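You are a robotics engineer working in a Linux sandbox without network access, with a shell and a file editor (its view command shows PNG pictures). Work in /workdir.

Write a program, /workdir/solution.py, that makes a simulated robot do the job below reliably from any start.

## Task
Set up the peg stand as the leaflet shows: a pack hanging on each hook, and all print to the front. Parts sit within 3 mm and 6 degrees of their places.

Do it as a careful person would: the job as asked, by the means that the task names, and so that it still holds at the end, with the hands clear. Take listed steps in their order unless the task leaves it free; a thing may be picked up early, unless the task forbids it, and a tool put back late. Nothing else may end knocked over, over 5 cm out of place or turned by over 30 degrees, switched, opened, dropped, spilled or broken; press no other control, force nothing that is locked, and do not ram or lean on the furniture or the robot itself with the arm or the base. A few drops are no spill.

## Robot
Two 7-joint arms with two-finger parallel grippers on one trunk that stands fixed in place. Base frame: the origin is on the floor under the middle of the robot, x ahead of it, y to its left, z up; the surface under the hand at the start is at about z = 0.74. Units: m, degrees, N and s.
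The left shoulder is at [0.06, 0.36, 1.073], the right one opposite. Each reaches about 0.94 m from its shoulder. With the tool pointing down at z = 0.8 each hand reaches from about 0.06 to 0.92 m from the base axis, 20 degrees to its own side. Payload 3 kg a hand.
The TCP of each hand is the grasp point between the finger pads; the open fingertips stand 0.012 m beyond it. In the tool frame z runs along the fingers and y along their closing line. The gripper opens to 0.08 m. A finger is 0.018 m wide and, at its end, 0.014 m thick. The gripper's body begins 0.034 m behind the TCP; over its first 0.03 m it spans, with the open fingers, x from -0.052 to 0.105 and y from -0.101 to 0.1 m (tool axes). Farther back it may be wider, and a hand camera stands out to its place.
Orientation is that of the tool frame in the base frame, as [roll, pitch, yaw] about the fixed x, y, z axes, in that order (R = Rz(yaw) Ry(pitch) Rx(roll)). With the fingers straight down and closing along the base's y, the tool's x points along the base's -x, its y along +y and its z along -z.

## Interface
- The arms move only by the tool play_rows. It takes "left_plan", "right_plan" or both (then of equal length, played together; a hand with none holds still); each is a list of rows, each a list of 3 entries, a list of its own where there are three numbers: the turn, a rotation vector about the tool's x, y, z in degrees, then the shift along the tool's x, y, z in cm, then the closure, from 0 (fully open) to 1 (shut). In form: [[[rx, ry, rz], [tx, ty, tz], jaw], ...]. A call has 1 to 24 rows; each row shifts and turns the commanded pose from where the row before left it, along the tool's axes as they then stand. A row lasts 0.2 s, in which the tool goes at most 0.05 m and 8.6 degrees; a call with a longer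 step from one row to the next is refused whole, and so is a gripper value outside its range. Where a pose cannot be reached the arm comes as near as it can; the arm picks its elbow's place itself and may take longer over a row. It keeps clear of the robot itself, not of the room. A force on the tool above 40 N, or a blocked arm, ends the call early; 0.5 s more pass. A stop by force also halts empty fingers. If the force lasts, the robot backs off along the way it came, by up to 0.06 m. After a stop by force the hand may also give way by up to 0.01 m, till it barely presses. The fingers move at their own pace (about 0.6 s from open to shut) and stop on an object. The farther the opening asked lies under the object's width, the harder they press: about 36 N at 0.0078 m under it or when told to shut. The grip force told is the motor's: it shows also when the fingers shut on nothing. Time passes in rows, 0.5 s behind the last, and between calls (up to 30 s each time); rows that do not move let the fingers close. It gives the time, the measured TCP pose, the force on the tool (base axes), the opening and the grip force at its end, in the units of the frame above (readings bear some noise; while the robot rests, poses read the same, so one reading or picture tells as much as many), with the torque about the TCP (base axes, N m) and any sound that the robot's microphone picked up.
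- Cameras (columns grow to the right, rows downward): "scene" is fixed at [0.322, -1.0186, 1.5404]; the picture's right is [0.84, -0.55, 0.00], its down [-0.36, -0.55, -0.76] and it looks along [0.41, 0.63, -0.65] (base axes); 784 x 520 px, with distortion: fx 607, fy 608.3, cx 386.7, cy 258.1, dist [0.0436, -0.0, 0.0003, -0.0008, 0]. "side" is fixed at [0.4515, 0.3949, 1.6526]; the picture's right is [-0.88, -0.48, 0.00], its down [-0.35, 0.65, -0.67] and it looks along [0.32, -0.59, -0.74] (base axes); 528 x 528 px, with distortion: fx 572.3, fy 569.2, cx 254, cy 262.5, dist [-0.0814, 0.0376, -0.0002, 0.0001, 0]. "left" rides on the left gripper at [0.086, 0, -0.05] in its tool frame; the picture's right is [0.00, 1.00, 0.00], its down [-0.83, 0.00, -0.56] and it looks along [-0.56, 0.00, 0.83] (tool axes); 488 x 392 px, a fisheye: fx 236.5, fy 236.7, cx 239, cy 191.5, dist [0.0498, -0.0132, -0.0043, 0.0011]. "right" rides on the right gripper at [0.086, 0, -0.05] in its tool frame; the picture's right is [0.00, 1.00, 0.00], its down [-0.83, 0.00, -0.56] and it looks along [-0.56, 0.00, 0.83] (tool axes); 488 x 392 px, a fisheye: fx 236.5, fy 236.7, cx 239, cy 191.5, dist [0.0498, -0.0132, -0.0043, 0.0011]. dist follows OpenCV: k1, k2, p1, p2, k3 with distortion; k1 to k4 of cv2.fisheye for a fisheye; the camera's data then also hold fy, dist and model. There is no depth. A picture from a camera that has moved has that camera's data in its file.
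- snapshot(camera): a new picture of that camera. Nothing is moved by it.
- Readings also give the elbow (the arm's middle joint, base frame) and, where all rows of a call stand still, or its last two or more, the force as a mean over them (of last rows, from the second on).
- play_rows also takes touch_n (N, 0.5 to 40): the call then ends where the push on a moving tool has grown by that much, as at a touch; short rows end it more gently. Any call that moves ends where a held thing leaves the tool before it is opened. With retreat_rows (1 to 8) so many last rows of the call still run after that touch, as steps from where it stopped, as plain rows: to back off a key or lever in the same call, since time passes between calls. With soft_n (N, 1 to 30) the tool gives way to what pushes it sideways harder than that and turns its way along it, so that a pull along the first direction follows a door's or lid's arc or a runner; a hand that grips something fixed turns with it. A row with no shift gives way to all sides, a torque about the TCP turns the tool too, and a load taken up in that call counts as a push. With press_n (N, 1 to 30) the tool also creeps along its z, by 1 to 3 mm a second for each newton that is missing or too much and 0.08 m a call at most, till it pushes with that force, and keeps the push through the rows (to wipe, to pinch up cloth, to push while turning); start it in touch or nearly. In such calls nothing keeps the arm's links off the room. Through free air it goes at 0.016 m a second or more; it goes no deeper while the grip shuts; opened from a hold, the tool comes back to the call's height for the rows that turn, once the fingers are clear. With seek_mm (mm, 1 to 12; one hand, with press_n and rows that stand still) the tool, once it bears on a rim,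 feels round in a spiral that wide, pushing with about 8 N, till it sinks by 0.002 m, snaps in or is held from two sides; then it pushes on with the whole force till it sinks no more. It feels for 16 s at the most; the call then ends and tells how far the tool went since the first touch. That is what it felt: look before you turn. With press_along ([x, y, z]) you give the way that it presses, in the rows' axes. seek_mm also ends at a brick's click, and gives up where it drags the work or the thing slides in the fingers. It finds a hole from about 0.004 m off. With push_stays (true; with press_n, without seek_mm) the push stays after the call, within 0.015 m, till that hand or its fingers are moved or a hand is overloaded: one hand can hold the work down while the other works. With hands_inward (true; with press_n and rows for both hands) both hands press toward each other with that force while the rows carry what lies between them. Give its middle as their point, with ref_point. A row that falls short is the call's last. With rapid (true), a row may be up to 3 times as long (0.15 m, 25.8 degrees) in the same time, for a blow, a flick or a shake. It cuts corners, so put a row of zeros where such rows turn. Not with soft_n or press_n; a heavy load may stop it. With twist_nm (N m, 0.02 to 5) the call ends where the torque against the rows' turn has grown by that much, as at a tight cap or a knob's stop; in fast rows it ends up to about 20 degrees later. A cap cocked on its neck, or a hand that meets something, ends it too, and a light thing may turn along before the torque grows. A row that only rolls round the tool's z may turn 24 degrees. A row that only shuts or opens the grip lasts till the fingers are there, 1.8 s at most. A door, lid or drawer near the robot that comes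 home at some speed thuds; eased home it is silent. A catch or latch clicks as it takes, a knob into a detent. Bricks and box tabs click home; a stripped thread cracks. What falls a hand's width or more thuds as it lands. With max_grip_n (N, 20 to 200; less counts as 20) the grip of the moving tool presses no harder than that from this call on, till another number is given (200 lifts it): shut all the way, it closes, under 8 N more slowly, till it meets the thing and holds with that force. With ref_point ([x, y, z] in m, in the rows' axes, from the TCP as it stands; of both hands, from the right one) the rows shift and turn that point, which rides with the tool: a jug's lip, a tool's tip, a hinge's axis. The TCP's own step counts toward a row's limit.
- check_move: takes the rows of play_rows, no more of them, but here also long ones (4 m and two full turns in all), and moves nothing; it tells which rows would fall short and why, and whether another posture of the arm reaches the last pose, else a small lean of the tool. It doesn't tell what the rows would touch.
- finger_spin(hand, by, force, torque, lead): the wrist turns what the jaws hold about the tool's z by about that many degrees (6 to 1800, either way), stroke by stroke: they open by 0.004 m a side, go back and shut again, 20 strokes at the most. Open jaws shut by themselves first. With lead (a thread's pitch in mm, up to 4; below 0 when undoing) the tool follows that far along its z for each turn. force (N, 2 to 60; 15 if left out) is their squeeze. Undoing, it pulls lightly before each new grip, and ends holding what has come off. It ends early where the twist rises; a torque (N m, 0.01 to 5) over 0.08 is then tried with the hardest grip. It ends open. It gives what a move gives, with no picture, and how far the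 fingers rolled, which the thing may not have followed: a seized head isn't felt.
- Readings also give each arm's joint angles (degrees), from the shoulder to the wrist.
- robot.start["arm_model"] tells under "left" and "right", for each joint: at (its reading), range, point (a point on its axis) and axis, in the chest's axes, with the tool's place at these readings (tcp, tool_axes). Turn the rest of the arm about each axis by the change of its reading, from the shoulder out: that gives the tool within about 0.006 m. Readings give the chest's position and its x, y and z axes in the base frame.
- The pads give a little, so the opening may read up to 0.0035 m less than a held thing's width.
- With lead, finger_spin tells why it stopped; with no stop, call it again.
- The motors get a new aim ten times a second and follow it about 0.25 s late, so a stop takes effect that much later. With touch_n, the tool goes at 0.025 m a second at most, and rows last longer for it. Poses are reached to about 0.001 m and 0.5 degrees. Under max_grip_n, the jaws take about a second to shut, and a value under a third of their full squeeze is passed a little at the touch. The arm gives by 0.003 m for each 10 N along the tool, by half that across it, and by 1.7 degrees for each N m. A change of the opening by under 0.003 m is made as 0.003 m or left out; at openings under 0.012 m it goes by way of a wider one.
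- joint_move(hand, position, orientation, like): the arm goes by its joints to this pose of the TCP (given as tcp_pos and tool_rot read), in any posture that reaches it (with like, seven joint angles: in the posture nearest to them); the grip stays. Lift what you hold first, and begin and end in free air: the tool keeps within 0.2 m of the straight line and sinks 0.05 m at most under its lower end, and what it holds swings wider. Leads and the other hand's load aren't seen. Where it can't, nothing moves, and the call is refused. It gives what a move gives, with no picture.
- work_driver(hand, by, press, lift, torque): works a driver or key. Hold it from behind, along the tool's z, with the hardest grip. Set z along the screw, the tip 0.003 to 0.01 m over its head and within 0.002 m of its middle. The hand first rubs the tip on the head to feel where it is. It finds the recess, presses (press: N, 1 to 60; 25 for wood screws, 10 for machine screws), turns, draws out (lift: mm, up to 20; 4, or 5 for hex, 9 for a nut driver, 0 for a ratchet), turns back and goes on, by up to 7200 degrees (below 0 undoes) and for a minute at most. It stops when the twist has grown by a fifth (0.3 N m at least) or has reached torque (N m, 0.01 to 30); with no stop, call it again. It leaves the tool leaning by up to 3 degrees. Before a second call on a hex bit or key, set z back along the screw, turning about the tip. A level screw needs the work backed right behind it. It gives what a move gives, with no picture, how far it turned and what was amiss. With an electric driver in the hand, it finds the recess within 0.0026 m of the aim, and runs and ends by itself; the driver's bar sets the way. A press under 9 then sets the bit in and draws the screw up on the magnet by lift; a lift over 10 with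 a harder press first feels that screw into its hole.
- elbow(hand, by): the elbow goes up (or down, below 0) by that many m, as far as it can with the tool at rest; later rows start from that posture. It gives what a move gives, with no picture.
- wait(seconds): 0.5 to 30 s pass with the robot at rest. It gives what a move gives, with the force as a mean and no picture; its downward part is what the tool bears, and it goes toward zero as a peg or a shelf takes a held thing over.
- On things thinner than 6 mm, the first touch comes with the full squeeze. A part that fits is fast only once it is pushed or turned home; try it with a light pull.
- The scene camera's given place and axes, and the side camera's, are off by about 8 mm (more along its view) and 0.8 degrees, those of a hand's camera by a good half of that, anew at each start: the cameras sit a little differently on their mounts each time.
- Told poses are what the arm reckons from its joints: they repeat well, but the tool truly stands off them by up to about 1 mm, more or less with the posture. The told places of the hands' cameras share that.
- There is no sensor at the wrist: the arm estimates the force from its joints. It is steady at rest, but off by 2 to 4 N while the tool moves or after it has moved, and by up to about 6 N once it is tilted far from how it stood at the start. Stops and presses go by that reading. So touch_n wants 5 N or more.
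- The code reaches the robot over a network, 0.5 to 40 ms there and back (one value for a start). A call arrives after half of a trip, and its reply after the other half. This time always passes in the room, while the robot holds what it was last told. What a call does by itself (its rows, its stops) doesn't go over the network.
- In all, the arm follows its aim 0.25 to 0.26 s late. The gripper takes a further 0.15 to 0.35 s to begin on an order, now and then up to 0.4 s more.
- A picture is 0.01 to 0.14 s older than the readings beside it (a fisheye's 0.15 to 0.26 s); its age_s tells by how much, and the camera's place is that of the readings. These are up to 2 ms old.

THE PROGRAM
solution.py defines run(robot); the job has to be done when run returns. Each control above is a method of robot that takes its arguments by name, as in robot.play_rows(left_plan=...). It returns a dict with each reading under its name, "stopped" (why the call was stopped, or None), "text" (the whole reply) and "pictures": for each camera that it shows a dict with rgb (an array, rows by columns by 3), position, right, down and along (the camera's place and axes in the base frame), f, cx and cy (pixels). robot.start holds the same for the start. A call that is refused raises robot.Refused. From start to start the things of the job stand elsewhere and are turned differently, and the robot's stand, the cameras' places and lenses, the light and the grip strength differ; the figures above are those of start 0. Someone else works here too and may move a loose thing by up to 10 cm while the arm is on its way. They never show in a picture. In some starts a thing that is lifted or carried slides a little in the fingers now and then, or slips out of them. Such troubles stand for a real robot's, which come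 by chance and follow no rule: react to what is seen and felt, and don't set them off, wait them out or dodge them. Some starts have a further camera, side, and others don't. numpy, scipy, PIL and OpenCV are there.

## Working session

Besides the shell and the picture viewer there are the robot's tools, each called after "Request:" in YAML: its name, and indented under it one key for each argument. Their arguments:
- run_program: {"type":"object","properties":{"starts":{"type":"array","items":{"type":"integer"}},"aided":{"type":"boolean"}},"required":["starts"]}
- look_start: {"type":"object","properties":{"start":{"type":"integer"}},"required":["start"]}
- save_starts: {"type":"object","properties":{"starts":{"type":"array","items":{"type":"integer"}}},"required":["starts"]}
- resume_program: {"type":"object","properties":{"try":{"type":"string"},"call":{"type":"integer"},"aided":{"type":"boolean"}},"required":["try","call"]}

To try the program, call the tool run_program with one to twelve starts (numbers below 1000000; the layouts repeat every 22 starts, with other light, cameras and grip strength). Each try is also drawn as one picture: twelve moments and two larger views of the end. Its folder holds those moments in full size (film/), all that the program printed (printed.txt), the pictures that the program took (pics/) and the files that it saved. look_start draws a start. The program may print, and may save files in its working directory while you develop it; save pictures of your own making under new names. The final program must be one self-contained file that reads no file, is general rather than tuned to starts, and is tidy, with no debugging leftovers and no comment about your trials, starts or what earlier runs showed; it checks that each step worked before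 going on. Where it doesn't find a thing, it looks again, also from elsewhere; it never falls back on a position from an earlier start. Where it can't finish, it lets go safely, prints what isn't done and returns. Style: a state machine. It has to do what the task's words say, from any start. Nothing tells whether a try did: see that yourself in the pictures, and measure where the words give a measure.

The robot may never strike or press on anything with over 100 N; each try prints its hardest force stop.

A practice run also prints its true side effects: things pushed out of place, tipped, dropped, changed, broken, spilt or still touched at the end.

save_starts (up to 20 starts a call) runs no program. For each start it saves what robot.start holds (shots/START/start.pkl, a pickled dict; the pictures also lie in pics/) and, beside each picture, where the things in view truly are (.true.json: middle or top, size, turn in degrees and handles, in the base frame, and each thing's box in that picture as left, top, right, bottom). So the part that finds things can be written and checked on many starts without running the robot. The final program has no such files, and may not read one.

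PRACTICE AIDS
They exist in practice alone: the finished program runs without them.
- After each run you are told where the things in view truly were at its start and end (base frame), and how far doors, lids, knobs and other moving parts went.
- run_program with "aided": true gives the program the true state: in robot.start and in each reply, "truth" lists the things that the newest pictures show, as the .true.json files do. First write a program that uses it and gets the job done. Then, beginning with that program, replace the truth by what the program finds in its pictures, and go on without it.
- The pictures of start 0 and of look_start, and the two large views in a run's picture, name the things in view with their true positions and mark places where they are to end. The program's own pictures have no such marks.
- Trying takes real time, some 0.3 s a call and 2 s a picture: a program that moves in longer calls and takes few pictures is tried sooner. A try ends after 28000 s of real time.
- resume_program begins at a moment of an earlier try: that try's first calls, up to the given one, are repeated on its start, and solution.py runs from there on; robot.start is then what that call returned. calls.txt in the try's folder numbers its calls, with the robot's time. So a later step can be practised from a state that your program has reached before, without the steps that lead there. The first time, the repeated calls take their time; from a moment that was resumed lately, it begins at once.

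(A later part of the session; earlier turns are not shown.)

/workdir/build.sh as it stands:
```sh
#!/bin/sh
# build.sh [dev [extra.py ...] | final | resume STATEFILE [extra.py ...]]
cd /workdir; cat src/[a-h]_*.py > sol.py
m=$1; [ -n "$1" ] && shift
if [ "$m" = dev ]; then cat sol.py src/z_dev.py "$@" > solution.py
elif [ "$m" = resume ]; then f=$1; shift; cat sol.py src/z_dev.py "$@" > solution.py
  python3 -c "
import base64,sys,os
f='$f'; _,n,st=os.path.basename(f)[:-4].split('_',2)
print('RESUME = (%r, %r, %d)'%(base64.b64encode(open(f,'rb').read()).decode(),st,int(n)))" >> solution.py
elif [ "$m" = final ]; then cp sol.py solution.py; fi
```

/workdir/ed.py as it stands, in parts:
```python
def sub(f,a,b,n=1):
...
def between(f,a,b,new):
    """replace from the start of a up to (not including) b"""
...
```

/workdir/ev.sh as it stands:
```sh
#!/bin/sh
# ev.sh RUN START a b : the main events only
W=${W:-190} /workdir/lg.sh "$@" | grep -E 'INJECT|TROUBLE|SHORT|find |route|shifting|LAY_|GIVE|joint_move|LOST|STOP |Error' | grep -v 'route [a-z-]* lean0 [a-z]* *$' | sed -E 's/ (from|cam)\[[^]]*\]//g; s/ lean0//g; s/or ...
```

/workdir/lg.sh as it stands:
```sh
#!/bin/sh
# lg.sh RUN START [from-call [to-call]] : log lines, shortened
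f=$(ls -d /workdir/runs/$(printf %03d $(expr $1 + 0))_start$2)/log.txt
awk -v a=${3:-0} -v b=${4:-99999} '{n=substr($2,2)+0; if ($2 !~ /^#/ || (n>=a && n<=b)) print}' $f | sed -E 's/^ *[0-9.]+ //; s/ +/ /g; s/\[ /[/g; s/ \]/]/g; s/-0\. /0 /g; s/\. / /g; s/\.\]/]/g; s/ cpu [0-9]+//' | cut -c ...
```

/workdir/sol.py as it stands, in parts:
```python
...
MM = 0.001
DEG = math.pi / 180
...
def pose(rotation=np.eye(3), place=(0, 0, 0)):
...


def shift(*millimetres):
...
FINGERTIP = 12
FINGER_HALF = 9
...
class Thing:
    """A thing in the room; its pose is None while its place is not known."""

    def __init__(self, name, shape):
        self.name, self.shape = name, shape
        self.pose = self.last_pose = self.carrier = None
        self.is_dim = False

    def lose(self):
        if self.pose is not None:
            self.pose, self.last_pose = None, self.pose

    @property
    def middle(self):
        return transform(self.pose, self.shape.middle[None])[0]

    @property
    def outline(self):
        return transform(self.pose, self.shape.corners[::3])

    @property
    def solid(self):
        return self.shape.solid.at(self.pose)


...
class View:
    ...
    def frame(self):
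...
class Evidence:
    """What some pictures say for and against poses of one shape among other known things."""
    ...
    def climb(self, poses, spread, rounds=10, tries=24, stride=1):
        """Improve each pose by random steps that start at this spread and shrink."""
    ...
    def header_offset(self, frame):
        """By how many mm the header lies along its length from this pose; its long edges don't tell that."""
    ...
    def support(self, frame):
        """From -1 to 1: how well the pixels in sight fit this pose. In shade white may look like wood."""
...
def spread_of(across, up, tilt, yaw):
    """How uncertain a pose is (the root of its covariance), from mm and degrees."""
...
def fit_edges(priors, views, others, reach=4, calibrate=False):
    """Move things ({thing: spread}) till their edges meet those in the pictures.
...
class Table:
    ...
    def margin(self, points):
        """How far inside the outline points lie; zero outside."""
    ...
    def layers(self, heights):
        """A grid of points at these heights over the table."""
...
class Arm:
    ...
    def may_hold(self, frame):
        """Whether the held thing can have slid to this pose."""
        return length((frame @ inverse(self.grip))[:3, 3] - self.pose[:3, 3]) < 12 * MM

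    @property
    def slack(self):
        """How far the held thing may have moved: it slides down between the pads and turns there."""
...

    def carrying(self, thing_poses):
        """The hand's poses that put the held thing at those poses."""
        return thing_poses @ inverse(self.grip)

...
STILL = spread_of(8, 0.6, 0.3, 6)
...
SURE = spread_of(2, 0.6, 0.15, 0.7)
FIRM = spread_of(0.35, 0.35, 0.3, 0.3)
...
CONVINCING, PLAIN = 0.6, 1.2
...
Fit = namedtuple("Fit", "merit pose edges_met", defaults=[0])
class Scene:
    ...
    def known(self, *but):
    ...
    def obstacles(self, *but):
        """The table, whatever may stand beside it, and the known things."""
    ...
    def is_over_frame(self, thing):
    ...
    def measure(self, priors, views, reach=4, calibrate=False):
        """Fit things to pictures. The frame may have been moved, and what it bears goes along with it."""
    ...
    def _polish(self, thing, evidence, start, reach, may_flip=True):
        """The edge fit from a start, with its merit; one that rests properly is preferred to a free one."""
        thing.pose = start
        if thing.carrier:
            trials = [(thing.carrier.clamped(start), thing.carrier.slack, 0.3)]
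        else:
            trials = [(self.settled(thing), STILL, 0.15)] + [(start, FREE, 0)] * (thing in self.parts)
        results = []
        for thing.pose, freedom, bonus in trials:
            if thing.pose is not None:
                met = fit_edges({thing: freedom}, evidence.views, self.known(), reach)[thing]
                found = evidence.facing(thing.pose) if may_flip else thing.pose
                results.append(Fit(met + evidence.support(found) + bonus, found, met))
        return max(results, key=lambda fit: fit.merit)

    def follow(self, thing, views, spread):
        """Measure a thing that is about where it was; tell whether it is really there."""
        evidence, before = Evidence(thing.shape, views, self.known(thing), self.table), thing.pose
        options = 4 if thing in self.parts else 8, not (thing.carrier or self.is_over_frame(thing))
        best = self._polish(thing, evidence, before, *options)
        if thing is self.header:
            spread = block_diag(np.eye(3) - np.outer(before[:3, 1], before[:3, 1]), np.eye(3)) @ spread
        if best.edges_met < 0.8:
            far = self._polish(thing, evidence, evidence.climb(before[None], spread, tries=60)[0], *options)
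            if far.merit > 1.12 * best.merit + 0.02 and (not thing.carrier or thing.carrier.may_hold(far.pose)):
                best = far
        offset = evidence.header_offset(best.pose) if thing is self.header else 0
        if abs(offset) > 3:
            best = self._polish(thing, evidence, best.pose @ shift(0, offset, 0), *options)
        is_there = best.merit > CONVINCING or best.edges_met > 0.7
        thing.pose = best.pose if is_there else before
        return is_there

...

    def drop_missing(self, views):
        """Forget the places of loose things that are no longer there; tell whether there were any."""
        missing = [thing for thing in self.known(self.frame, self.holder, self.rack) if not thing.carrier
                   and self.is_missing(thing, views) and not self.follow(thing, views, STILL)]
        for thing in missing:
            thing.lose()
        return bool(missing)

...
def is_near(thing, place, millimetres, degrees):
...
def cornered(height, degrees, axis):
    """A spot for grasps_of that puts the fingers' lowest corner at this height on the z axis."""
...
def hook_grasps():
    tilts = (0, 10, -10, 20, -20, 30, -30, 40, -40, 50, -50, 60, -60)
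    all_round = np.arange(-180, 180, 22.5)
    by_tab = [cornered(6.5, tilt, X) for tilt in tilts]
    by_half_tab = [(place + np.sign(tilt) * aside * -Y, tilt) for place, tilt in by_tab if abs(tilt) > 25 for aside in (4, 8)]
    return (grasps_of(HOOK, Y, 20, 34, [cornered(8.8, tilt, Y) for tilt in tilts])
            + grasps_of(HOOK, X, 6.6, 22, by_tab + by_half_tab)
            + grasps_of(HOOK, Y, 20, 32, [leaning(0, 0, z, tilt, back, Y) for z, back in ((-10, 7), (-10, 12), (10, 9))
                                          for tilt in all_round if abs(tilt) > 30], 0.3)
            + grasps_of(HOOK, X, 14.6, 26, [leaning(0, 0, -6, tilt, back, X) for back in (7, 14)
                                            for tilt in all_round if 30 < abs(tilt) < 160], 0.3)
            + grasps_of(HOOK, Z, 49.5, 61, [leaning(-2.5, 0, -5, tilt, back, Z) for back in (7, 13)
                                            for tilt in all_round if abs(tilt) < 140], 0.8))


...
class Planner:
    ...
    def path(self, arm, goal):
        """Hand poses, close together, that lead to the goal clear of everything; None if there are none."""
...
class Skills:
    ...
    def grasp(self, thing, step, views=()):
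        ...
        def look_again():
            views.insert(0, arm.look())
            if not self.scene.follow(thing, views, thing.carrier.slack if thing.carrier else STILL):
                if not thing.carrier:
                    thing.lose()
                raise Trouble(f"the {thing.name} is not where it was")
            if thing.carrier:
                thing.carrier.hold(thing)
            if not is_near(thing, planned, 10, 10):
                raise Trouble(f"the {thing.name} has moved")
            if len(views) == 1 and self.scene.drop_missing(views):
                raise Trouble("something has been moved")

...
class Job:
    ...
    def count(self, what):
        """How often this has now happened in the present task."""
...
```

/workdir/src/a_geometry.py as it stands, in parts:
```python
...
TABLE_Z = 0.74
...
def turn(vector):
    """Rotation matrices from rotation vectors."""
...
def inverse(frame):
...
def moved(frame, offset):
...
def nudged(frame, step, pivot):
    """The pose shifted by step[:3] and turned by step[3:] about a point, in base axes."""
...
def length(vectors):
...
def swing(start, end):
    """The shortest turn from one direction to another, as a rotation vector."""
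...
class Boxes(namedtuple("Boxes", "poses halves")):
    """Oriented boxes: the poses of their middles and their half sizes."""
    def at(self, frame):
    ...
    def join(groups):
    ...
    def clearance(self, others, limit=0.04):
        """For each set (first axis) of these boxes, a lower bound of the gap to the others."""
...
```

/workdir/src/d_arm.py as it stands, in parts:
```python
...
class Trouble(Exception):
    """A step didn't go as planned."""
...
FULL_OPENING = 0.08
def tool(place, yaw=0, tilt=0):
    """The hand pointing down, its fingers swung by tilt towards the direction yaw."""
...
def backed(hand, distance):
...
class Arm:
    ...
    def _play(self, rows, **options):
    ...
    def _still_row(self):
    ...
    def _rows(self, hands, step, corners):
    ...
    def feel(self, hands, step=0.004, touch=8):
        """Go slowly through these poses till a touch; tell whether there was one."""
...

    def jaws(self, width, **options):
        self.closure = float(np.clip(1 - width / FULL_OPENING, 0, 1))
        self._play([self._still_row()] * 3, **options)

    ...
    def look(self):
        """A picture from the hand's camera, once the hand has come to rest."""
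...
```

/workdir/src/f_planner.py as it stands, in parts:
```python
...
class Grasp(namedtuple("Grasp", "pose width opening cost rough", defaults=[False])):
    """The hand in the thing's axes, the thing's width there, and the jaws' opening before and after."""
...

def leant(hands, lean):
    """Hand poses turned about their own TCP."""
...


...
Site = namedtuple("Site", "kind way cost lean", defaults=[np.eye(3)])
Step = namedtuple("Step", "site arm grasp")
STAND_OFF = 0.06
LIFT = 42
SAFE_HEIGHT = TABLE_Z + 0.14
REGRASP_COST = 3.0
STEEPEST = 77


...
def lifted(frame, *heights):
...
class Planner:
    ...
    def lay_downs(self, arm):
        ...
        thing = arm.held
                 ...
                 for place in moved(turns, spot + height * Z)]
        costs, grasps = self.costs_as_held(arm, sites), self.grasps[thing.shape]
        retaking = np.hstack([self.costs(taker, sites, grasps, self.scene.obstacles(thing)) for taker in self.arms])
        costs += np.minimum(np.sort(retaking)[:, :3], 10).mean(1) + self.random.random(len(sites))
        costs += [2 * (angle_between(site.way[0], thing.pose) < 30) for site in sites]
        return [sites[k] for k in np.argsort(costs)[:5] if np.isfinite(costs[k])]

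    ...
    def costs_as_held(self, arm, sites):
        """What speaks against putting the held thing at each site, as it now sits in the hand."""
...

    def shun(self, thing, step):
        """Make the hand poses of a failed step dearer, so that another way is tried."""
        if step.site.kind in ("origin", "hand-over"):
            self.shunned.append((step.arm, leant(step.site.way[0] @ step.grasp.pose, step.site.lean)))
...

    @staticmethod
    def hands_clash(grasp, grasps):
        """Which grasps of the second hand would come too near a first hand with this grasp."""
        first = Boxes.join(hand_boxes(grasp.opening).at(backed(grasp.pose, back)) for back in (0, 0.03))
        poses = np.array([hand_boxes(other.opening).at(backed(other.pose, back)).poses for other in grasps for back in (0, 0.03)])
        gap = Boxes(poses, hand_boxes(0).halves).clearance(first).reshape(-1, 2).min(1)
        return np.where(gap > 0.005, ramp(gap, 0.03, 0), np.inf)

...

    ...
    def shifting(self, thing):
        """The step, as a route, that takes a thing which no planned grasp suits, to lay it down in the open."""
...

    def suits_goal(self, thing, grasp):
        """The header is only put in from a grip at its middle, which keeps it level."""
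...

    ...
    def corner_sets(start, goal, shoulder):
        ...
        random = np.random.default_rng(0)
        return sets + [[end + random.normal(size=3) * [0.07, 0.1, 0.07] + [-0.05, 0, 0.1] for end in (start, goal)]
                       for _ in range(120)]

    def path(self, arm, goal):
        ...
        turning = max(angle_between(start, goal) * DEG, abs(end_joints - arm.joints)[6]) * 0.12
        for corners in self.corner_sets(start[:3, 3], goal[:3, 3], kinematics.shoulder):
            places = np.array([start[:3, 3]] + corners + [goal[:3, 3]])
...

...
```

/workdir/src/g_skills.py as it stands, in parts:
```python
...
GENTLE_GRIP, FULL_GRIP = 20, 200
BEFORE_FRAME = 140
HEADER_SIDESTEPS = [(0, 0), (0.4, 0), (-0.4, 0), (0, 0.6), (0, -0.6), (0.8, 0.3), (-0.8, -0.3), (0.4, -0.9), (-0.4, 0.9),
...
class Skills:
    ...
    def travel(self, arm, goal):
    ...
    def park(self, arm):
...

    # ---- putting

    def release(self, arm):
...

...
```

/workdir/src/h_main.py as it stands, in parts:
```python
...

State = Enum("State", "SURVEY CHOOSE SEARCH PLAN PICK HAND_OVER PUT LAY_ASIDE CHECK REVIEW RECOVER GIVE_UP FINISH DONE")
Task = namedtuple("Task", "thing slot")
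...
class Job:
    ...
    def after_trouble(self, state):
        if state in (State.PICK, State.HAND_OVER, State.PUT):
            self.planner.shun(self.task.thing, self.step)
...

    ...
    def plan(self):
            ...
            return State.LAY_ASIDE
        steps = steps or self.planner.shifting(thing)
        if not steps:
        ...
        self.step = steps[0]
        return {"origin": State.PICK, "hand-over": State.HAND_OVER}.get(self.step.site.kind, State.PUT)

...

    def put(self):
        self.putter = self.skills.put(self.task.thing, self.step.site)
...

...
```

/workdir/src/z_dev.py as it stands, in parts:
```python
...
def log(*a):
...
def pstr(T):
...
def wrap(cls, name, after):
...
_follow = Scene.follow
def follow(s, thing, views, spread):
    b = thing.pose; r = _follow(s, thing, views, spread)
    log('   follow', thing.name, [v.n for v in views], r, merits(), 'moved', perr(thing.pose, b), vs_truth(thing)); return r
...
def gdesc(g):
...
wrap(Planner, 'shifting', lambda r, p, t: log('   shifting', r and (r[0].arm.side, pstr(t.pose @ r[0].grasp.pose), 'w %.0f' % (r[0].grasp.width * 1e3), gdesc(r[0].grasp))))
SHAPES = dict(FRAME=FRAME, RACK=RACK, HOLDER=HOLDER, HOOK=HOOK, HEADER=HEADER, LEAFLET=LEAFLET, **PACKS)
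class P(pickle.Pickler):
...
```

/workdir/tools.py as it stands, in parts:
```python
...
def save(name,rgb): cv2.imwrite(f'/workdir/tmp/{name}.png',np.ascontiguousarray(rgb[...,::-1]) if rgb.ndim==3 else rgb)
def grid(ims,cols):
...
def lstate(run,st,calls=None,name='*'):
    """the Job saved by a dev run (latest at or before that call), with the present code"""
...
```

View /workdir/tmp/a.png

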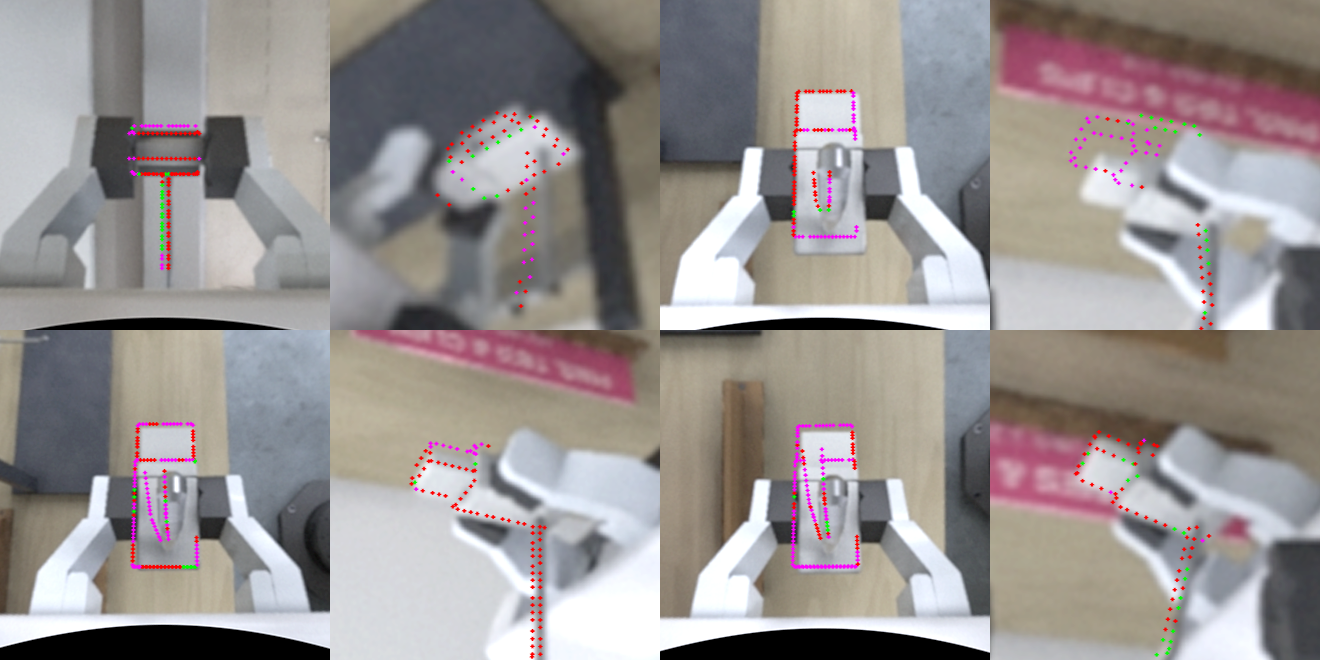

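```bash
cd /workdir && cat > tmp/e.py <<'EOF'
import sys; sys.path.insert(0,'/workdir')
from ed import *
between('e_scene.py','    def follow(self, thing, views, spread):','    def drop_missing','''    def follow(self, thing, views, spread, searches=1):
        """Measure a thing that is about where it was; tell whether it is really there."""
        evidence, before = Evidence(thing.shape, views, self.known(thing), self.table), thing.pose
        options = 4 if thing in self.parts else 8, not (thing.carrier or self.is_over_frame(thing))
        best = self._polish(thing, evidence, before, *options)
        if thing is self.header:
            spread = block_diag(np.eye(3) - np.outer(before[:3, 1], before[:3, 1]), np.eye(3)) @ spread
        if best.edges_met < 0.8:
            fits = [self._polish(thing, evidence, start, *options)
                    for start in evidence.climb(np.array([before] * searches), spread, tries=60)]
            better = [fit for fit in fits if fit.merit > 1.12 * best.merit + 0.02
                      and (not thing.carrier or thing.carrier.may_hold(fit.pose))]
            best = max(better, key=lambda fit: fit.merit, default=best)
        offset = evidence.header_offset(best.pose) if thing is self.header else 0
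        if abs(offset) > 3:
            best = self._polish(thing, evidence, best.pose @ shift(0, offset, 0), *options)
        is_there = best.merit > CONVINCING or best.edges_met > 0.7
        thing.pose = best.pose if is_there else before
        return is_there

    def track(self, thing, views, base=None):
        """Measure how a thing sits in the hand, and tell whether it is there. A slide has to show plainly to count."""
        evidence, arm, before = Evidence(thing.shape, views, self.known(thing), self.table), thing.carrier, thing.pose

        def firm_fit(reach):
            met = fit_edges({thing: FIRM}, views, self.known(), reach)[thing]
            return Fit(met + evidence.support(thing.pose), thing.pose, met)

        unslid, thing.pose = firm_fit(4), before
        is_there = self.follow(thing, views, arm.slack())
        if not is_there or firm_fit(2).edges_met < 0.5:
            is_there = self.follow(thing, views, arm.slack(down=7, aside=7, pivot=12), searches=10)
        if not is_there:
            return False
        if not is_near(thing, before, 4, 4):
            self.follow(thing, views, 2 * arm.slack())
        has_risen = thing.pose[2, 3] > unslid.pose[2, 3] + MM
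        if firm_fit(2).merit < unslid.merit + 0.06 + 0.09 * has_risen:
            thing.pose = unslid.pose
        if base:
            self.measure({thing: FIRM, base: SURE}, views, 2)
        return True

''')
sub('e_scene.py','thing.carrier.slack, 0.3','thing.carrier.slack(), 0.3')
sub('g_skills.py','thing.carrier.slack if','thing.carrier.slack() if')
between('d_arm.py','    @property\n    def slack','    def carrying','''    def slack(self, down=4, aside=0, pivot=3):
        """How far the held thing may have moved (mm, degrees): it slides between the pads, mostly down, and turns there."""
        closing, lever = self.pose[:3, 1], self.held.middle - self.pose[:3, 3]
        slides = [np.r_[(Z - closing * closing[2]) * down * MM, 0, 0, 0], np.r_[np.cross(Z, closing) * aside * MM, 0, 0, 0],
                  np.r_[np.cross(closing, lever), closing] * pivot * DEG]
        return np.linalg.cholesky(sum(np.outer(slide, slide) for slide in slides) + spread_of(0.4, 0.4, 0.3, 0.3) ** 2)

''')
sub('d_arm.py','< 12 * MM\n\n    def slack','< 15 * MM\n\n    def slack')
sub('f_planner.py','cornered(6.5, tilt, X)','cornered(7, tilt, X)')
EOF
python3 tmp/e.py && ./build.sh && grep -n "slack" sol.py | cut -c1-120 && sed -i 's/def follow(s, thing, views, spread):/def follow(s, thing, views, spread, **k):/; s/r = _follow(s, thing, views, spread)/r = _follow(s, thing, views, spread, **k)/' src/z_dev.py && (python3 t_met.py 21:39 21:34 > tmp/o1.txt 2>&1 & python3 t_met.py 21:40 21:36 21:35 21:37 > tmp/o2.txt 2>&1; wait; cat tmp/o1.txt tmp/o2.txt)
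```

```text
890:    def slack(self, down=4, aside=0, pivot=3):
1091:            trials = [(thing.carrier.clamped(start), thing.carrier.slack(), 0.3)]
1131:        is_there = self.follow(thing, views, arm.slack())
1133:            is_there = self.follow(thing, views, arm.slack(down=7, aside=7, pivot=12), searches=10)
1137:            self.follow(thing, views, 2 * arm.slack())
1836:            if not self.scene.follow(thing, views, thing.carrier.slack() if thing.carrier else STILL):
21:39 hook (50, 51) PUT True met 0.78 before [ 1. -0.  7.] after [ 1. -1.  7.]
21:39 hook (52, 53) PUT True met 0.66 before [-0.  1. 14.] after [ 0.  0. 14.]
21:39 hook (56, 57) PUT True met 0.56 before [0. 1. 4.] after [-0.  1.  4.]
21:39 hook (92, 93) PUT True met 0.74 before [ 1. -0.  7.] after [ 1. -0.  7.]
21:39 hook (94, 95) PUT True met 0.69 before [1. 0. 8.] after [ 1. -0.  8.]
21:39 hook (96, 97) PUT True met 0.69 before [ 1. -0. 13.] after [ 1. -1. 13.]
21:39 hook (98, 99) PUT True met 0.62 before [ 1.  0. 12.] after [ 1. -0. 12.]
21:39 hook (100, 101) RECOVER True met 0.53 before [3. 0. 9.] after [ 2.  0. 12.]
21:39 hook (102, 103) HAND_OVER True met 0.43 before [ -1. -10.  -2.] after [ -1. -10.  -2.]
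21:39 hook (170, 171) PUT True met 0.69 before [-0. -0. -8.] after [-6. -0. -5.]
21:39 hook (177, 178) PUT True met 0.56 before [1. 1. 7.] after [1. 2. 5.]
21:39 hook (179, 180) PUT True met 0.52 before [1. 1. 4.] after [1. 2. 4.]
21:39 header (315, 316) HAND_OVER True met 0.60 before [-1. -6.  3.] after [-1. -6.  2.]
21:34 hook (50, 51) PUT True met 0.72 before [1. 0. 4.] after [1. 0. 4.]
('header', 2) 10 [0.6  0.65 0.72 0.78 0.82]
('hook', 2) 75 [0.4  0.49 0.6  0.64 0.69]
('pack', 1) 4 [0.88 0.88 0.89 0.92 0.95]
('pack', 2) 20 [0.53 0.55 0.74 0.78 0.81]
('header', 2) 12 [0.69 0.7  0.74 0.83 0.89]
('hook', 2) 57 [0.6  0.61 0.67 0.71 0.76]
('pack', 1) 1 [0.91 0.91 0.91 0.91 0.91]
('pack', 2) 31 [0.67 0.68 0.74 0.82 0.84]
```

```bash
cd /workdir && sed -n 1,197p src/b_shapes.py | grep -nE "^[A-Z_, ]+ =|^def |box\(" | cut -c1-220 | head -70; grep -n "def hand_boxes" -A12 src/*.py | cut -c1-200
```

```text
5:def scatter(count):
36:        return box(0.7 * radius, 0.7 * radius, length(end - start) / 2 / MM, frame)
86:HOOK_PITCH = 85
87:BASE_TOP = 12
88:BAR_TOP = 164
89:POST_TOP = 216
90:SLOT_FLOOR = 200.4
91:RACK_PITCH = 65
92:RACK_TOP = 50
93:PRONG_DROP = 21.8
94:PRONG_REACH = 67.5
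95:PRONG_SAG = 1.2
96:PACK_HEIGHT = 106.2
97:HOLE_MIDDLE = 91.3
98:HANG_HEIGHT = 96.2
99:HOLE_TOP = 98.5
100:PACK_AHEAD = 35
101:HEADER_HALF = 140
102:HEADER_HEIGHT = 70
103:HOLDER_FLOOR = 6
104:HOLDER_TOP = 21
106:LYING = [about(Y, 90), about(Y, -90), about(X, 90), about(X, -90)]
108:FRAME = Shape(
109:    [(box((-110.4, 30), 150.2, (5.4, BASE_TOP)), "dark"), (box(3.1, 127.6, (136.3, BAR_TOP)), None)]
111:        box(7.6, (127.6 * side, 146.8 * side), (BASE_TOP, SLOT_FLOOR)),
112:        box((2.3, 7.6), (127.6 * side, 146.8 * side), (SLOT_FLOOR, POST_TOP)),
113:        box((-7.6, -2.3), (127.6 * side, 146.8 * side), (SLOT_FLOOR, POST_TOP)),
114:        box(2.3, (140.5 * side, 146.8 * side), (SLOT_FLOOR, POST_TOP)))]
115:    + [(box(3, (10.9 * side, 16.5 * side), (BAR_TOP, 171.5), shift(0, k * HOOK_PITCH, 0)), "dark")
119:RACK = Shape([(box(20, 105, (0, 5)), "brown"), (box(3, 90, (5, RACK_TOP)), "brown")], spacing=3)
121:HOOK = Shape(
122:    [(box(3.3, 9.8, (4.8, 19.8)), "white"), (box(7.3, 9.9, (0, 4.8)), "white"),
123:     (box((-7.3, -3.5), 9.9, (-29.7, 0)), "white"), (box((3.4, 7.3), 9.9, (-19, 0)), "white")],
127:PACKS = {colour: Shape(
128:    [(box(9.7, 22.6, (0, 78.2)), colour), (box(1.1, 22.6, (78.2, 86.4)), colour), (box(1.1, 22.6, (HOLE_TOP, PACK_HEIGHT)), colour)]
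130:        box(1.1, (7.9 * side, 22.6 * side), (86.4, HOLE_TOP)),
131:        box(1.1, (0, 10 * side), (0, 4.5), shift(0, 0, HOLE_TOP) @ about(X, -27 * side)))],
132:    prints=[(box((9.6, 11), 23, (0, 78.2)), "label")], rests=[np.eye(4)] + LYING, flips=[about(Z, 180)], points=700)
136:def header_board(bottom):
139:    return ([(box(2, HEADER_HALF, (0, HEADER_HEIGHT), base), "pale")],
140:            [(box((-3, -1.9), HEADER_HALF, (0, HEADER_HEIGHT), base), "pink"), (box((-3, -1.9), 114, (39, 60), base), "title")])
143:HEADER = Shape(*header_board(0), rests=LYING[:2], spacing=3, points=1000,
146:HOLDER_PARTS = [(box(15, 160, (0, HOLDER_FLOOR)), "brown")] + [
147:    (box((2.5 * side, 8 * side), 146, (HOLDER_FLOOR, HOLDER_TOP)), "brown") for side in (-1, 1)]
148:HOLDER = Shape(HOLDER_PARTS, spacing=4)
149:FULL_HOLDER = Shape(HOLDER_PARTS + header_board(HOLDER_FLOOR)[0], header_board(HOLDER_FLOOR)[1], spacing=4, points=1200)
151:LEAFLET = Shape([(box((0, 3), 210, (0, 300), shift(0, 0, 4) @ about(Y, 30)), "paper"), (box((0, 190), 210, (0, 3)), None)],
154:FINGERTIP = 12
155:FINGER_HALF = 9
156:HAND_BODY = Boxes.join([
157:    box(25, 102, (-46, -33)), box(33, 104, (-112, -46)), box((-55, -28), 24, (-100, -54)),
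158:    box((28, 90), 14, (-95, -62)), box(22, 22, (-26, 2), shift(86, 0, -50) @ about(Y, -34.25)),
159:    box(45, 24, (-260, -112)), box(35, 35, (-260, -112)), box(24, 45, (-260, -112))])
162:def finger_boxes(width):
166:        box(FINGER_HALF, (side * inner, side * (inner + 14)), (-10, FINGERTIP)),
167:        box(10.5, (side * (inner + 1), side * (inner + 21)), (-22, -10)),
168:        box(10.5, (side * (inner + 8), side * (inner + 28)), (-36, -22))))
171:def hand_boxes(width):
src/b_shapes.py:171:def hand_boxes(width):
src/b_shapes.py-172-    return Boxes.join([finger_boxes(width), HAND_BODY])
src/b_shapes.py-173-
src/b_shapes.py-174-
src/b_shapes.py-175-class Thing:
src/b_shapes.py-176-    """A thing in the room; its pose is None while its place is not known."""
src/b_shapes.py-177-
src/b_shapes.py-178-    def __init__(self, name, shape):
src/b_shapes.py-179-        self.name, self.shape = name, shape
src/b_shapes.py-180-        self.pose = self.last_pose = self.carrier = None
src/b_shapes.py-181-        self.is_dim = False
src/b_shapes.py-182-
src/b_shapes.py-183-    def lose(self):
```

```bash
cd /workdir && ./ev.sh 21 35 0 | grep -i header | tail -8; ./ev.sh 21 39 0 | grep -i header | tail -8; ls runs/021_start35/film | tail -3; python3 -c "
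from tools import *
ims=[cv2.imread(sorted(glob.glob('runs/021_start%d/film/*'%s))[-1])[...,::-1] for s in (35,39)]
print(ims[0].shape); save('a',grid(ims,2))"
```

```text
#699 INJECT header x [-29 3 239]
#703 LOST header (0.770 -0.197 0.979)[2.7 1 -1.9]
#703 TROUBLE the header slipped out of the fingers
#712 find header [166, 167, 168] [1.88, 1.83, 1.83] (0.642 -0.208 0.747)[-12.7 80 -1] ERR [0.1 -0.1 0.8] yaw -13.0 tilt 80.3/80
#712 TROUBLE there is no way to put the header in its place
#718 TROUBLE there is no way to put the header in its place
#724 GIVE_UP ('header', None)
#1309 LOST header (0.710 -0.200 0.980)[-0.3 -1 -0.3]
#1309 TROUBLE the header slipped out of the fingers
#1318 find header [320, 321, 322] [1.79, 1.69, 1.69] (0.700 -0.203 0.744)[0 72 -0] ERR [1.4 0.3 2.2] yaw -0.0 tilt 72.0/71
#1318 TROUBLE there is no way to put the header in its place
#1339 TROUBLE the fingers didn't get hold of the header
#1346 TROUBLE there is no way to put the header in its place
#1367 TROUBLE the fingers didn't get hold of the header
#1374 GIVE_UP ('header', None)
09_884s.png
10_1036s.png
11_1199s.png
(400, 640, 3)
```

View /workdir/tmp/a.png

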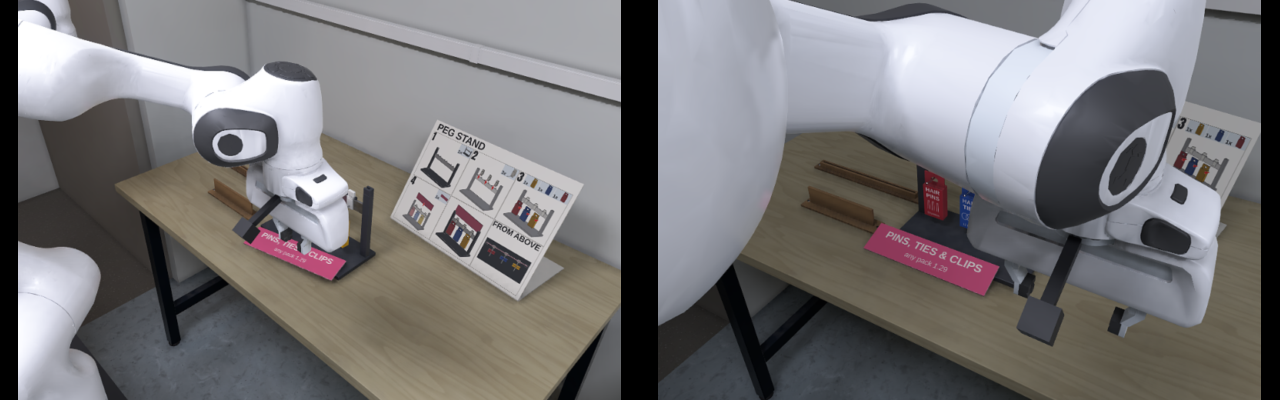

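```bash
cd /workdir && cat > tmp/e.py <<'EOF'
import sys; sys.path.insert(0,'/workdir')
from ed import *
sub('f_planner.py','''def leant(hands, lean):''','''def presses(header):
    """Shut hands that have their lowest fingertip corner on the face of the lying header."""
    turns = np.array([tool((0, 0, 0), yaw, tilt) for yaw in range(0, 360, 30) for tilt in (-45, -30, -15, 0, 15)])
    corners = (FINGERTIP * turns[:, :3, 2] - FINGER_HALF * np.sign(turns[:, 2, :1].round(3)) * turns[:, :3, 0]) * MM
    face = 2 * np.sign(header.pose[2, 0])
    return [Grasp(inverse(header.pose) @ hand, 0, 0, abs(y) / 50 + abs(z - 35) / 30)
            for y in (0, 45, -45, 90, -90) for z in (35, 15, 55)
            for hand in moved(turns, (header.pose @ shift(face, y, z))[:3, 3] - corners)]


def leant(hands, lean):''')
between('f_planner.py','''        costs, grasps = self.costs_as_held(arm, sites), self.grasps[thing.shape]''','''        costs += [2 * (angle''','''        costs = self.costs_as_held(arm, sites) + self.retaking(thing, sites) + self.random.random(len(sites))
''')
sub('f_planner.py','''    def shun(self, thing, step):''','''    def retaking(self, thing, sites):
        """For each site how hard it would be to take the thing from there."""
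        costs = np.hstack([self.costs(arm, sites, self.grasps[thing.shape], self.scene.obstacles(thing)) for arm in self.arms])
        return np.minimum(np.sort(costs)[:, :3], HOPELESS).mean(1)

    def shun(self, thing, step):''')
sub('f_planner.py','''REGRASP_COST = 3.0
''','''REGRASP_COST = 3.0
HOPELESS = 10
''')
sub('f_planner.py','''if step.site.kind in ("origin", "hand-over"):''','''if step.site.kind in ("origin", "hand-over", "drag"):''')
sub('f_planner.py','''    def suits_goal(self''','''    def dragging(self, thing):
        """The step, as a route, that slides the lying header under a fingertip to where it can be taken."""
        scene, upper_face = self.scene, thing.pose[:3, 0] * np.sign(thing.pose[2, 0])
        if thing is not scene.header or upper_face[2] < 0.8 or thing.middle[2] > TABLE_Z + 0.04:
            return None
        flat = nudged(thing.pose, np.r_[0, 0, TABLE_Z + 2 * MM - thing.middle[2], swing(upper_face, Z)], thing.middle)
        solids, solid = Boxes.join(other.solid for other in scene.known(thing)), thing.shape.solid
        ways, ends = [], []
        for yaw, distance in itertools.product(range(0, 360, 30), (0.04, 0.06, 0.08, 0.1, 0.13)):
            offset = turn(Z * yaw * DEG) @ X * distance
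            way = moved(thing.pose, np.linspace(0, 1, 7)[:, None] * offset)
            gaps = solid.at(way).clearance(solids)
            if (gaps.min() > min(gaps[0], 0) - 1.5 * MM and solid.at(moved(flat, offset)).clearance(solids)[0] > 0.012
                    and scene.table.margin(thing.middle + offset) > 0.065):
                ways.append(list(way))
                ends.append(Site("table", lifted(moved(flat, offset), LIFT), 12 * distance))
        if not ends:
            return None
        ease, grasps = self.retaking(thing, ends), presses(thing)
        sites = [Site("drag", ways[k], ease[k]) for k in np.argsort(ease)[:6] if ease[k] < HOPELESS]
        options = [(cost + grasp.cost, Step(site, arm, grasp)) for arm in (self.arms if sites else ())
                   for site, costs in zip(sites, self.costs(arm, sites, grasps, scene.obstacles(thing)))
                   for cost, grasp in zip(costs, grasps) if np.isfinite(cost)]
        return options and [min(options, key=lambda option: option[0])[1]]

    def suits_goal(self''')
sub('f_planner.py','''    @staticmethod
    def corner_sets(start, goal, shoulder):
        """Lists of corners between two places: short and low ones first, then random ones."""
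        sets = [[]]''','''    @staticmethod
    def corner_sets(start, goal, shoulder, laden):
        """Lists of corners between two places: short ones first, then random ones. A load stays low, in case it falls."""
        lowest, highest = sorted((start[2], goal[2]))
        low = [[np.r_[end[:2], lowest + rise] for end in (start, goal)]
               for rise in (0, 0.03, 0.07) if laden and lowest + rise < highest - 0.05]
        sets = [[]]''')
sub('f_planner.py','''        return sets + [[end + random.normal(size=3) * [0.07, 0.1, 0.07] + [-0.05, 0, 0.1] for end in (start, goal)]
                       for _ in range(120)]''','''        return low + sets + [[end + random.normal(size=3) * [0.07, 0.1, 0.07] + [-0.05, 0, 0.1] for end in (start, goal)]
                             for _ in range(120)]''')
sub('f_planner.py','goal[:3, 3], kinematics.shoulder):','goal[:3, 3], kinematics.shoulder, bool(arm.held)):')
sub('d_arm.py','''    def jaws(self, width, **options):''','''    def wipe(self, offset, force):
        """Slide the fingertips by a level offset while they press down."""
        rows = self._rows([moved(self.aim, offset)], 0.004, corners=False)
        for first in range(0, len(rows), 20):
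            if self._play([self._still_row()] * 4 + rows[first:first + 20], press_n=force, press_along=(-self.pose[2, :3]).tolist()):
                break
        self.aim = self.pose

    def jaws(self, width, **options):''')
sub('g_skills.py','''    # ---- putting
''','''    def drag(self, thing, step):
        """Slide a lying thing along the table under the shut fingers."""
        arm, (start, *_, end) = step.arm, step.site.way
        self.park(arm.other)
        self.travel(arm, backed(thing.pose @ step.grasp.pose, STAND_OFF))
        if not self.scene.follow(thing, [arm.look()], STILL) or not is_near(thing, start, 10, 10):
            raise Trouble(f"the {thing.name} has moved")
        arm.jaws(0)
        hand = thing.pose @ step.grasp.pose
        arm.feel([hand], step=0.004, touch=7)
        if length(arm.pose[:3, 3] - hand[:3, 3]) < 8 * MM:
            arm.wipe(end[:3, 3] - start[:3, 3], DRAG_FORCE)
            thing.pose = end
        arm.feel([backed(arm.pose, STAND_OFF)], step=0.005, touch=15)
        arm.jaws(FULL_OPENING)

    # ---- putting
''')
sub('g_skills.py','''BEFORE_FRAME = 140''','''DRAG_FORCE = 10
BEFORE_FRAME = 140''')
sub('h_main.py','PICK HAND_OVER PUT LAY','PICK HAND_OVER DRAG PUT LAY')
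sub('h_main.py','(State.PICK, State.HAND_OVER, State.PUT)','(State.PICK, State.HAND_OVER, State.DRAG, State.PUT)')
sub('h_main.py','steps or self.planner.shifting(thing)','steps or self.planner.dragging(thing) or self.planner.shifting(thing)')
sub('h_main.py','"hand-over": State.HAND_OVER}','"hand-over": State.HAND_OVER, "drag": State.DRAG}')
sub('h_main.py','''    def put(self):''','''    def drag(self):
        self.skills.drag(self.task.thing, self.step)
        self.task.thing.lose()
        return State.CHOOSE

    def put(self):''')
sub('z_dev.py',"SHAPES = dict(","wrap(Planner, 'dragging', lambda r, p, t: log('   dragging', r and (r[0].arm.side, pstr(t.pose @ r[0].grasp.pose), (r[0].site.way[-1] - r[0].site.way[0])[:3, 3] * 1e3, r[0].site.cost, gdesc(r[0].grasp))))\nwrap(Arm, 'wipe', lambda r, a, *x: log('   wipe', pstr(a.pose), a.force))\nSHAPES = dict(")
EOF
python3 tmp/e.py && ./build.sh && sed -n 20,156p src/a_geometry.py | grep -nA7 -E "def (moved|nudged|swing)\b" | cut -c1-150; ls runs/021_start35/state_07* runs/021_start39/state_13*; cat > tmp/t.py <<'EOF'
import sys,time; sys.path.insert(0,'/workdir')
from tools import *
for st,c in ((35,712),(39,1318)):
    m,job=lstate(21,st,c,'plan'); t0=time.time(); job.planner.dragging(job.scene.header); print(time.time()-t0, m.pstr(job.scene.frame.pose), job.scene.table.layers(np.zeros(1))[0,0,0])
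EOF
python3 tmp/t.py
```

```text
47:def moved(frame, offset):
48-    return pose(frame[..., :3, :3], frame[..., :3, 3] + offset)
49-
50-
51:def nudged(frame, step, pivot):
52-    """The pose shifted by step[:3] and turned by step[3:] about a point, in base axes."""
53-    rotation = turn(step[..., 3:])
54-    arm = (rotation @ (frame[..., :3, 3] - pivot)[..., None])[..., 0]
55-    return pose(rotation @ frame[..., :3, :3], pivot + arm + step[..., :3])
56-
57-
58-def length(vectors):
--
72:def swing(start, end):
73-    """The shortest turn from one direction to another, as a rotation vector."""
74-    normal = np.cross(start, end)
75-    return unit(normal) * np.arctan2(length(normal), (start * end).sum(-1))[..., None]
76-
77-
78-def heading(frame):
79-    return math.atan2(frame[1, 0], frame[0, 0]) / DEG
runs/021_start35/state_0703_choose.bin
runs/021_start35/state_0703_recover.bin
runs/021_start35/state_0712_choose.bin
runs/021_start35/state_0712_plan.bin
runs/021_start35/state_0712_recover.bin
runs/021_start35/state_0718_choose.bin
runs/021_start35/state_0718_plan.bin
runs/021_start35/state_0718_recover.bin
runs/021_start35/state_0724_choose.bin
runs/021_start35/state_0724_plan.bin
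runs/021_start39/state_1306_plan.bin
runs/021_start39/state_1309_choose.bin
runs/021_start39/state_1309_recover.bin
runs/021_start39/state_1318_choose.bin
runs/021_start39/state_1318_plan.bin
runs/021_start39/state_1318_recover.bin
runs/021_start39/state_1324_choose.bin
runs/021_start39/state_1324_plan.bin
runs/021_start39/state_1339_recover.bin
runs/021_start39/state_1346_choose.bin
runs/021_start39/state_1346_plan.bin
runs/021_start39/state_1346_recover.bin
runs/021_start39/state_1352_choose.bin
runs/021_start39/state_1352_plan.bin
runs/021_start39/state_1367_recover.bin
runs/021_start39/state_1374_choose.bin
runs/021_start39/state_1374_plan.bin
   0.0 #0    dragging ('right', '(0.6565 -0.2052 0.7644)[180.   0. 180.]', array([-80.,   0.,   0.]), np.float64(3.5442417574381486), 'y[-14   0  17] from[-98  -4  17] cam[ -2   2 -10]')
4.153201341629028 (0.8004 -0.2005 0.7408)[-0.  -0.1 -0.1] [ 0.5 -0.9  0.7]
   0.0 #0    dragging ('right', '(0.7383 -0.2037 0.7710)[-180.   15. -180.]', array([-52., -30.,   0.]), np.float64(3.4055585404995057), 'y[-14   0  45] from[-100    0    5] cam[ -1   0 -10]')
2.8865299224853516 (0.8514 -0.1999 0.7411)[ 0.1 -0.1 -0. ] [ 0.6 -0.9  0.7]
```

```bash
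cd /workdir && ./build.sh resume runs/021_start35/state_0712_plan.bin && tail -c 100 solution.py; sed -n 710,714p runs/021_start35/calls.txt | cut -c1-120
```

```text
wHsG1sJ7NtmxBnlQjd9QeEpjpr8xA1vEKtqhXB9iz1L4S0uVLRbEiYlh8EXzCyeGwSMXI+quCIHJ/wCrmoLH', 'plan', 712)
710 1172.9 s play_rows
711 1173.6 s play_rows
712 1173.7 s snapshot
713 1179.7 s play_rows
714 1180.4 s play_rows
```

Request:
resume_program:
  try: "021_start35"
  call: 712
  aided: true

```text
start 35: the program ran to its end; ended at 1592 s after 229 calls; force stops 0; side effects: none; picture: runs/022_start35/film.png
truly, at the start (base frame, m): display hook middle [0.68, 0.165, 0.785], turned -90.0 degrees; pack of hair pins middle [0.811, -0.478, 0.793], turned 90.0 degrees; display hook middle [0.68, 0.1, 0.785], turned -90.0 degrees; pack of hair ties middle [0.62, -0.14, 0.793], turned 62.0 degrees; display hook middle [0.68, 0.035, 0.785], turned -90.0 degrees; pack of hair clips middle [0.652, -0.55, 0.793], turned 1.0 degrees; header board middle [0.845, 0.13, 0.781], turned -90.0 degrees; peg stand frame middle [0.76, -0.2, 0.848], turned -90.0 degrees
truly, at the end (base frame, m): display hook middle [0.77, -0.115, 0.899], turned -90.0 degrees; pack of hair pins middle [0.765, -0.116, 0.839], turned -90.0 degrees; display hook middle [0.77, -0.2, 0.899], turned -90.0 degrees; pack of hair ties middle [0.765, -0.2, 0.839], turned -90.0 degrees; display hook middle [0.77, -0.285, 0.899], turned -90.0 degrees; pack of hair clips middle [0.765, -0.284, 0.839], turned -90.0 degrees; header board middle [0.8, -0.2, 0.975], turned -90.0 degrees
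HAND_OVER: the right arm can't get to where it is needed
HAND_OVER: the left arm can't get to where it is needed
The stand is set up.
```

```bash
cd /workdir; ./lg.sh 22 35 712 | grep -vE 'follow|measure|track|header in seat' | cut -c1-230 | head -60
```

```text
#712 PLAN ('header', None)
#712 route NONE
#712 dragging ('right', '(0.6565 -0.2052 0.7644)[180 0 180]', array([-80., 0., 0]), np.float64(3.5442417574381486), 'y[-14 0 17] from[-98 -4 17] cam[-2 2 -10]')
#712 DRAG ('header', None)
#719 wipe (0.5762 -0.2039 0.7567)[179.6 3.8 179.8] [2.3 0.5 9.8]
#721 LOST header (0.5624 -0.2082 0.7479)[-12.7 80 -1]
#721 CHOOSE ('header', None)
#721 SEARCH ('header', None)
#731 find header [170, 171, 172] [1.92, 1.92, 1.92] (0.5646 -0.2053 0.7419)[-6.4 89.6 -3.5] ERR [-0.4 -0.5 0.1] yaw -6.5 tilt 89.6/90
#731 CHOOSE ('header', None)
#731 PLAN ('header', None)
#731 route NONE
#731 dragging ('right', '(0.5940 -0.2035 0.7581)[-180 -15 -180]', array([0., -40., 0]), np.float64(3.008629249946573), 'y[-16 0 30] from[-96 -1 27] cam[-3 0 -10]')
#731 DRAG ('header', None)
#738 wipe (0.5964 -0.2408 0.7581)[179.9 -14.7 180] [0.3 3.6 8.2]
#740 LOST header (0.5646 -0.2453 0.7419)[-6.4 89.6 -3.5]
#740 CHOOSE ('header', None)
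#740 SEARCH ('header', None)
#750 find header [174, 175, 176] [1.97, 1.96, 1.96] (0.5661 -0.2443 0.7418)[-14.2 89.6 -11.5] ERR [0 -0.7 0.1] yaw -14.5 tilt 89.6/90
#750 CHOOSE ('header', None)
#750 PLAN ('header', None)
#750 route NONE
#750 dragging ('right', '(0.5962 -0.2455 0.7580)[180 -15 -150]', array([0., 40., 0]), np.float64(3.0086292499323513), 'y[-16 -3 30] from[-96 12 24] cam[-3 -4 -9]')
#750 DRAG ('header', None)
#757 wipe (0.5975 -0.2042 0.7579)[180 -14.6 -150] [-1.2 0 10.1]
#759 LOST header (0.5661 -0.2043 0.7418)[-14.2 89.6 -11.5]
#759 CHOOSE ('header', None)
#759 SEARCH ('header', None)
#770 find header [178, 179, 180] [1.93, 1.93, 1.93] (0.5673 -0.2050 0.7427)[4 89.6 6.9] ERR [-0.8 -1.2 0.9] yaw 3.9 tilt 89.6/90
#770 CHOOSE ('header', None)
#770 PLAN ('header', None)
#770 route origin lean0 right z[-11 -105 35] from[-100 0 0] cam[0 10 0] | hand-over (0.6200 0.0753 0.9153)[0 45 90] left x[0 126 64] from[0 -21 98] cam[0 10 2] | hand-ove
#770 PICK ('header', None)
#784 jaws right 0 {'max_grip_n': 20} -> 0.069 F [0.8 1.3 1.4]
#785 PLAN ('header', None)
#785 route hand-over (0.6200 0.0753 0.9153)[0 45 90] left x[0 126 64] from[0 -21 98] cam[0 10 2] | hand-over (0.6200 0.0300 0.8250)[0 0 90] right x[0 -25 64] from[0 -21 9
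#785 HAND_OVER ('header', None)
#797 feel left False left [-0.3 -0.5 -0.5 0.2 0 0.1] F [-1.8 1.9 5.6]
#801 feel left False left [-0.1 -0.2 -0.2 -0.1 0.1 0] F [-1.5 1.2 6]
#805 jaws left 0 {'max_grip_n': 200} -> 0.0039 F [-1.2 0.8 5.9]
#807 PLAN ('header', None)
#807 route hand-over (0.6200 0.0300 0.8250)[0 0 90] right x[0 -25 64] from[0 -21 98] cam[0 -10 -2] | posts lean0 right 
#807 HAND_OVER ('header', None)
#816 SHORT right (0.6574 0.0297 0.9464)[179.2 12.4 -0.4] [2 -33.7 11.6 0.1 -0.5 -11.8] q [-15 69 78 74 -56 90 -113] other (0.4940 0.0295 0.8882)[-179.6 -12 179.7]
#816 TROUBLE the right arm can't get to where it is needed
#816 RECOVER ('header', None)
#823 CHOOSE ('header', None)
#823 PLAN ('header', None)
#823 route hand-over (0.6200 0.1000 0.9050)[0 0 0] right x[0 -50 66] from[0 -53 85] cam[0 8 5] | posts lean0 right 
#823 HAND_OVER ('header', None)
#826 joint_move right [-21 -30 0 144 0 66 -21] -> [-20.7, -30.0, -0.4, 144.0, -0.4, 66.2, -20.8] None
#827 SHORT left (0.6197 0.2245 0.9691)[179.5 -10 90.1] [-0.4 1.2 -40 0.2 -0.3 -0.1] q [-6 18 23 119 -22 49 -59] other (0.4188 -0.4993 1.0996)[-179.9 -0.3 179.9]
#827 TROUBLE the left arm can't get to where it is needed
#827 RECOVER ('header', None)
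#832 CHOOSE ('header', None)
#832 PLAN ('header', None)
#832 route hand-over (0.6000 0.0000 1.0050)[0 0 0] right x[0 -50 66] from[0 -53 85] cam[0 8 5] | posts lean0 right 
#832 HAND_OVER ('header', None)
#854 jaws right 0 {'max_grip_n': 200} -> 0.0039 F [2.6 1.5 0.9]
#856 PLAN ('header', None)
```

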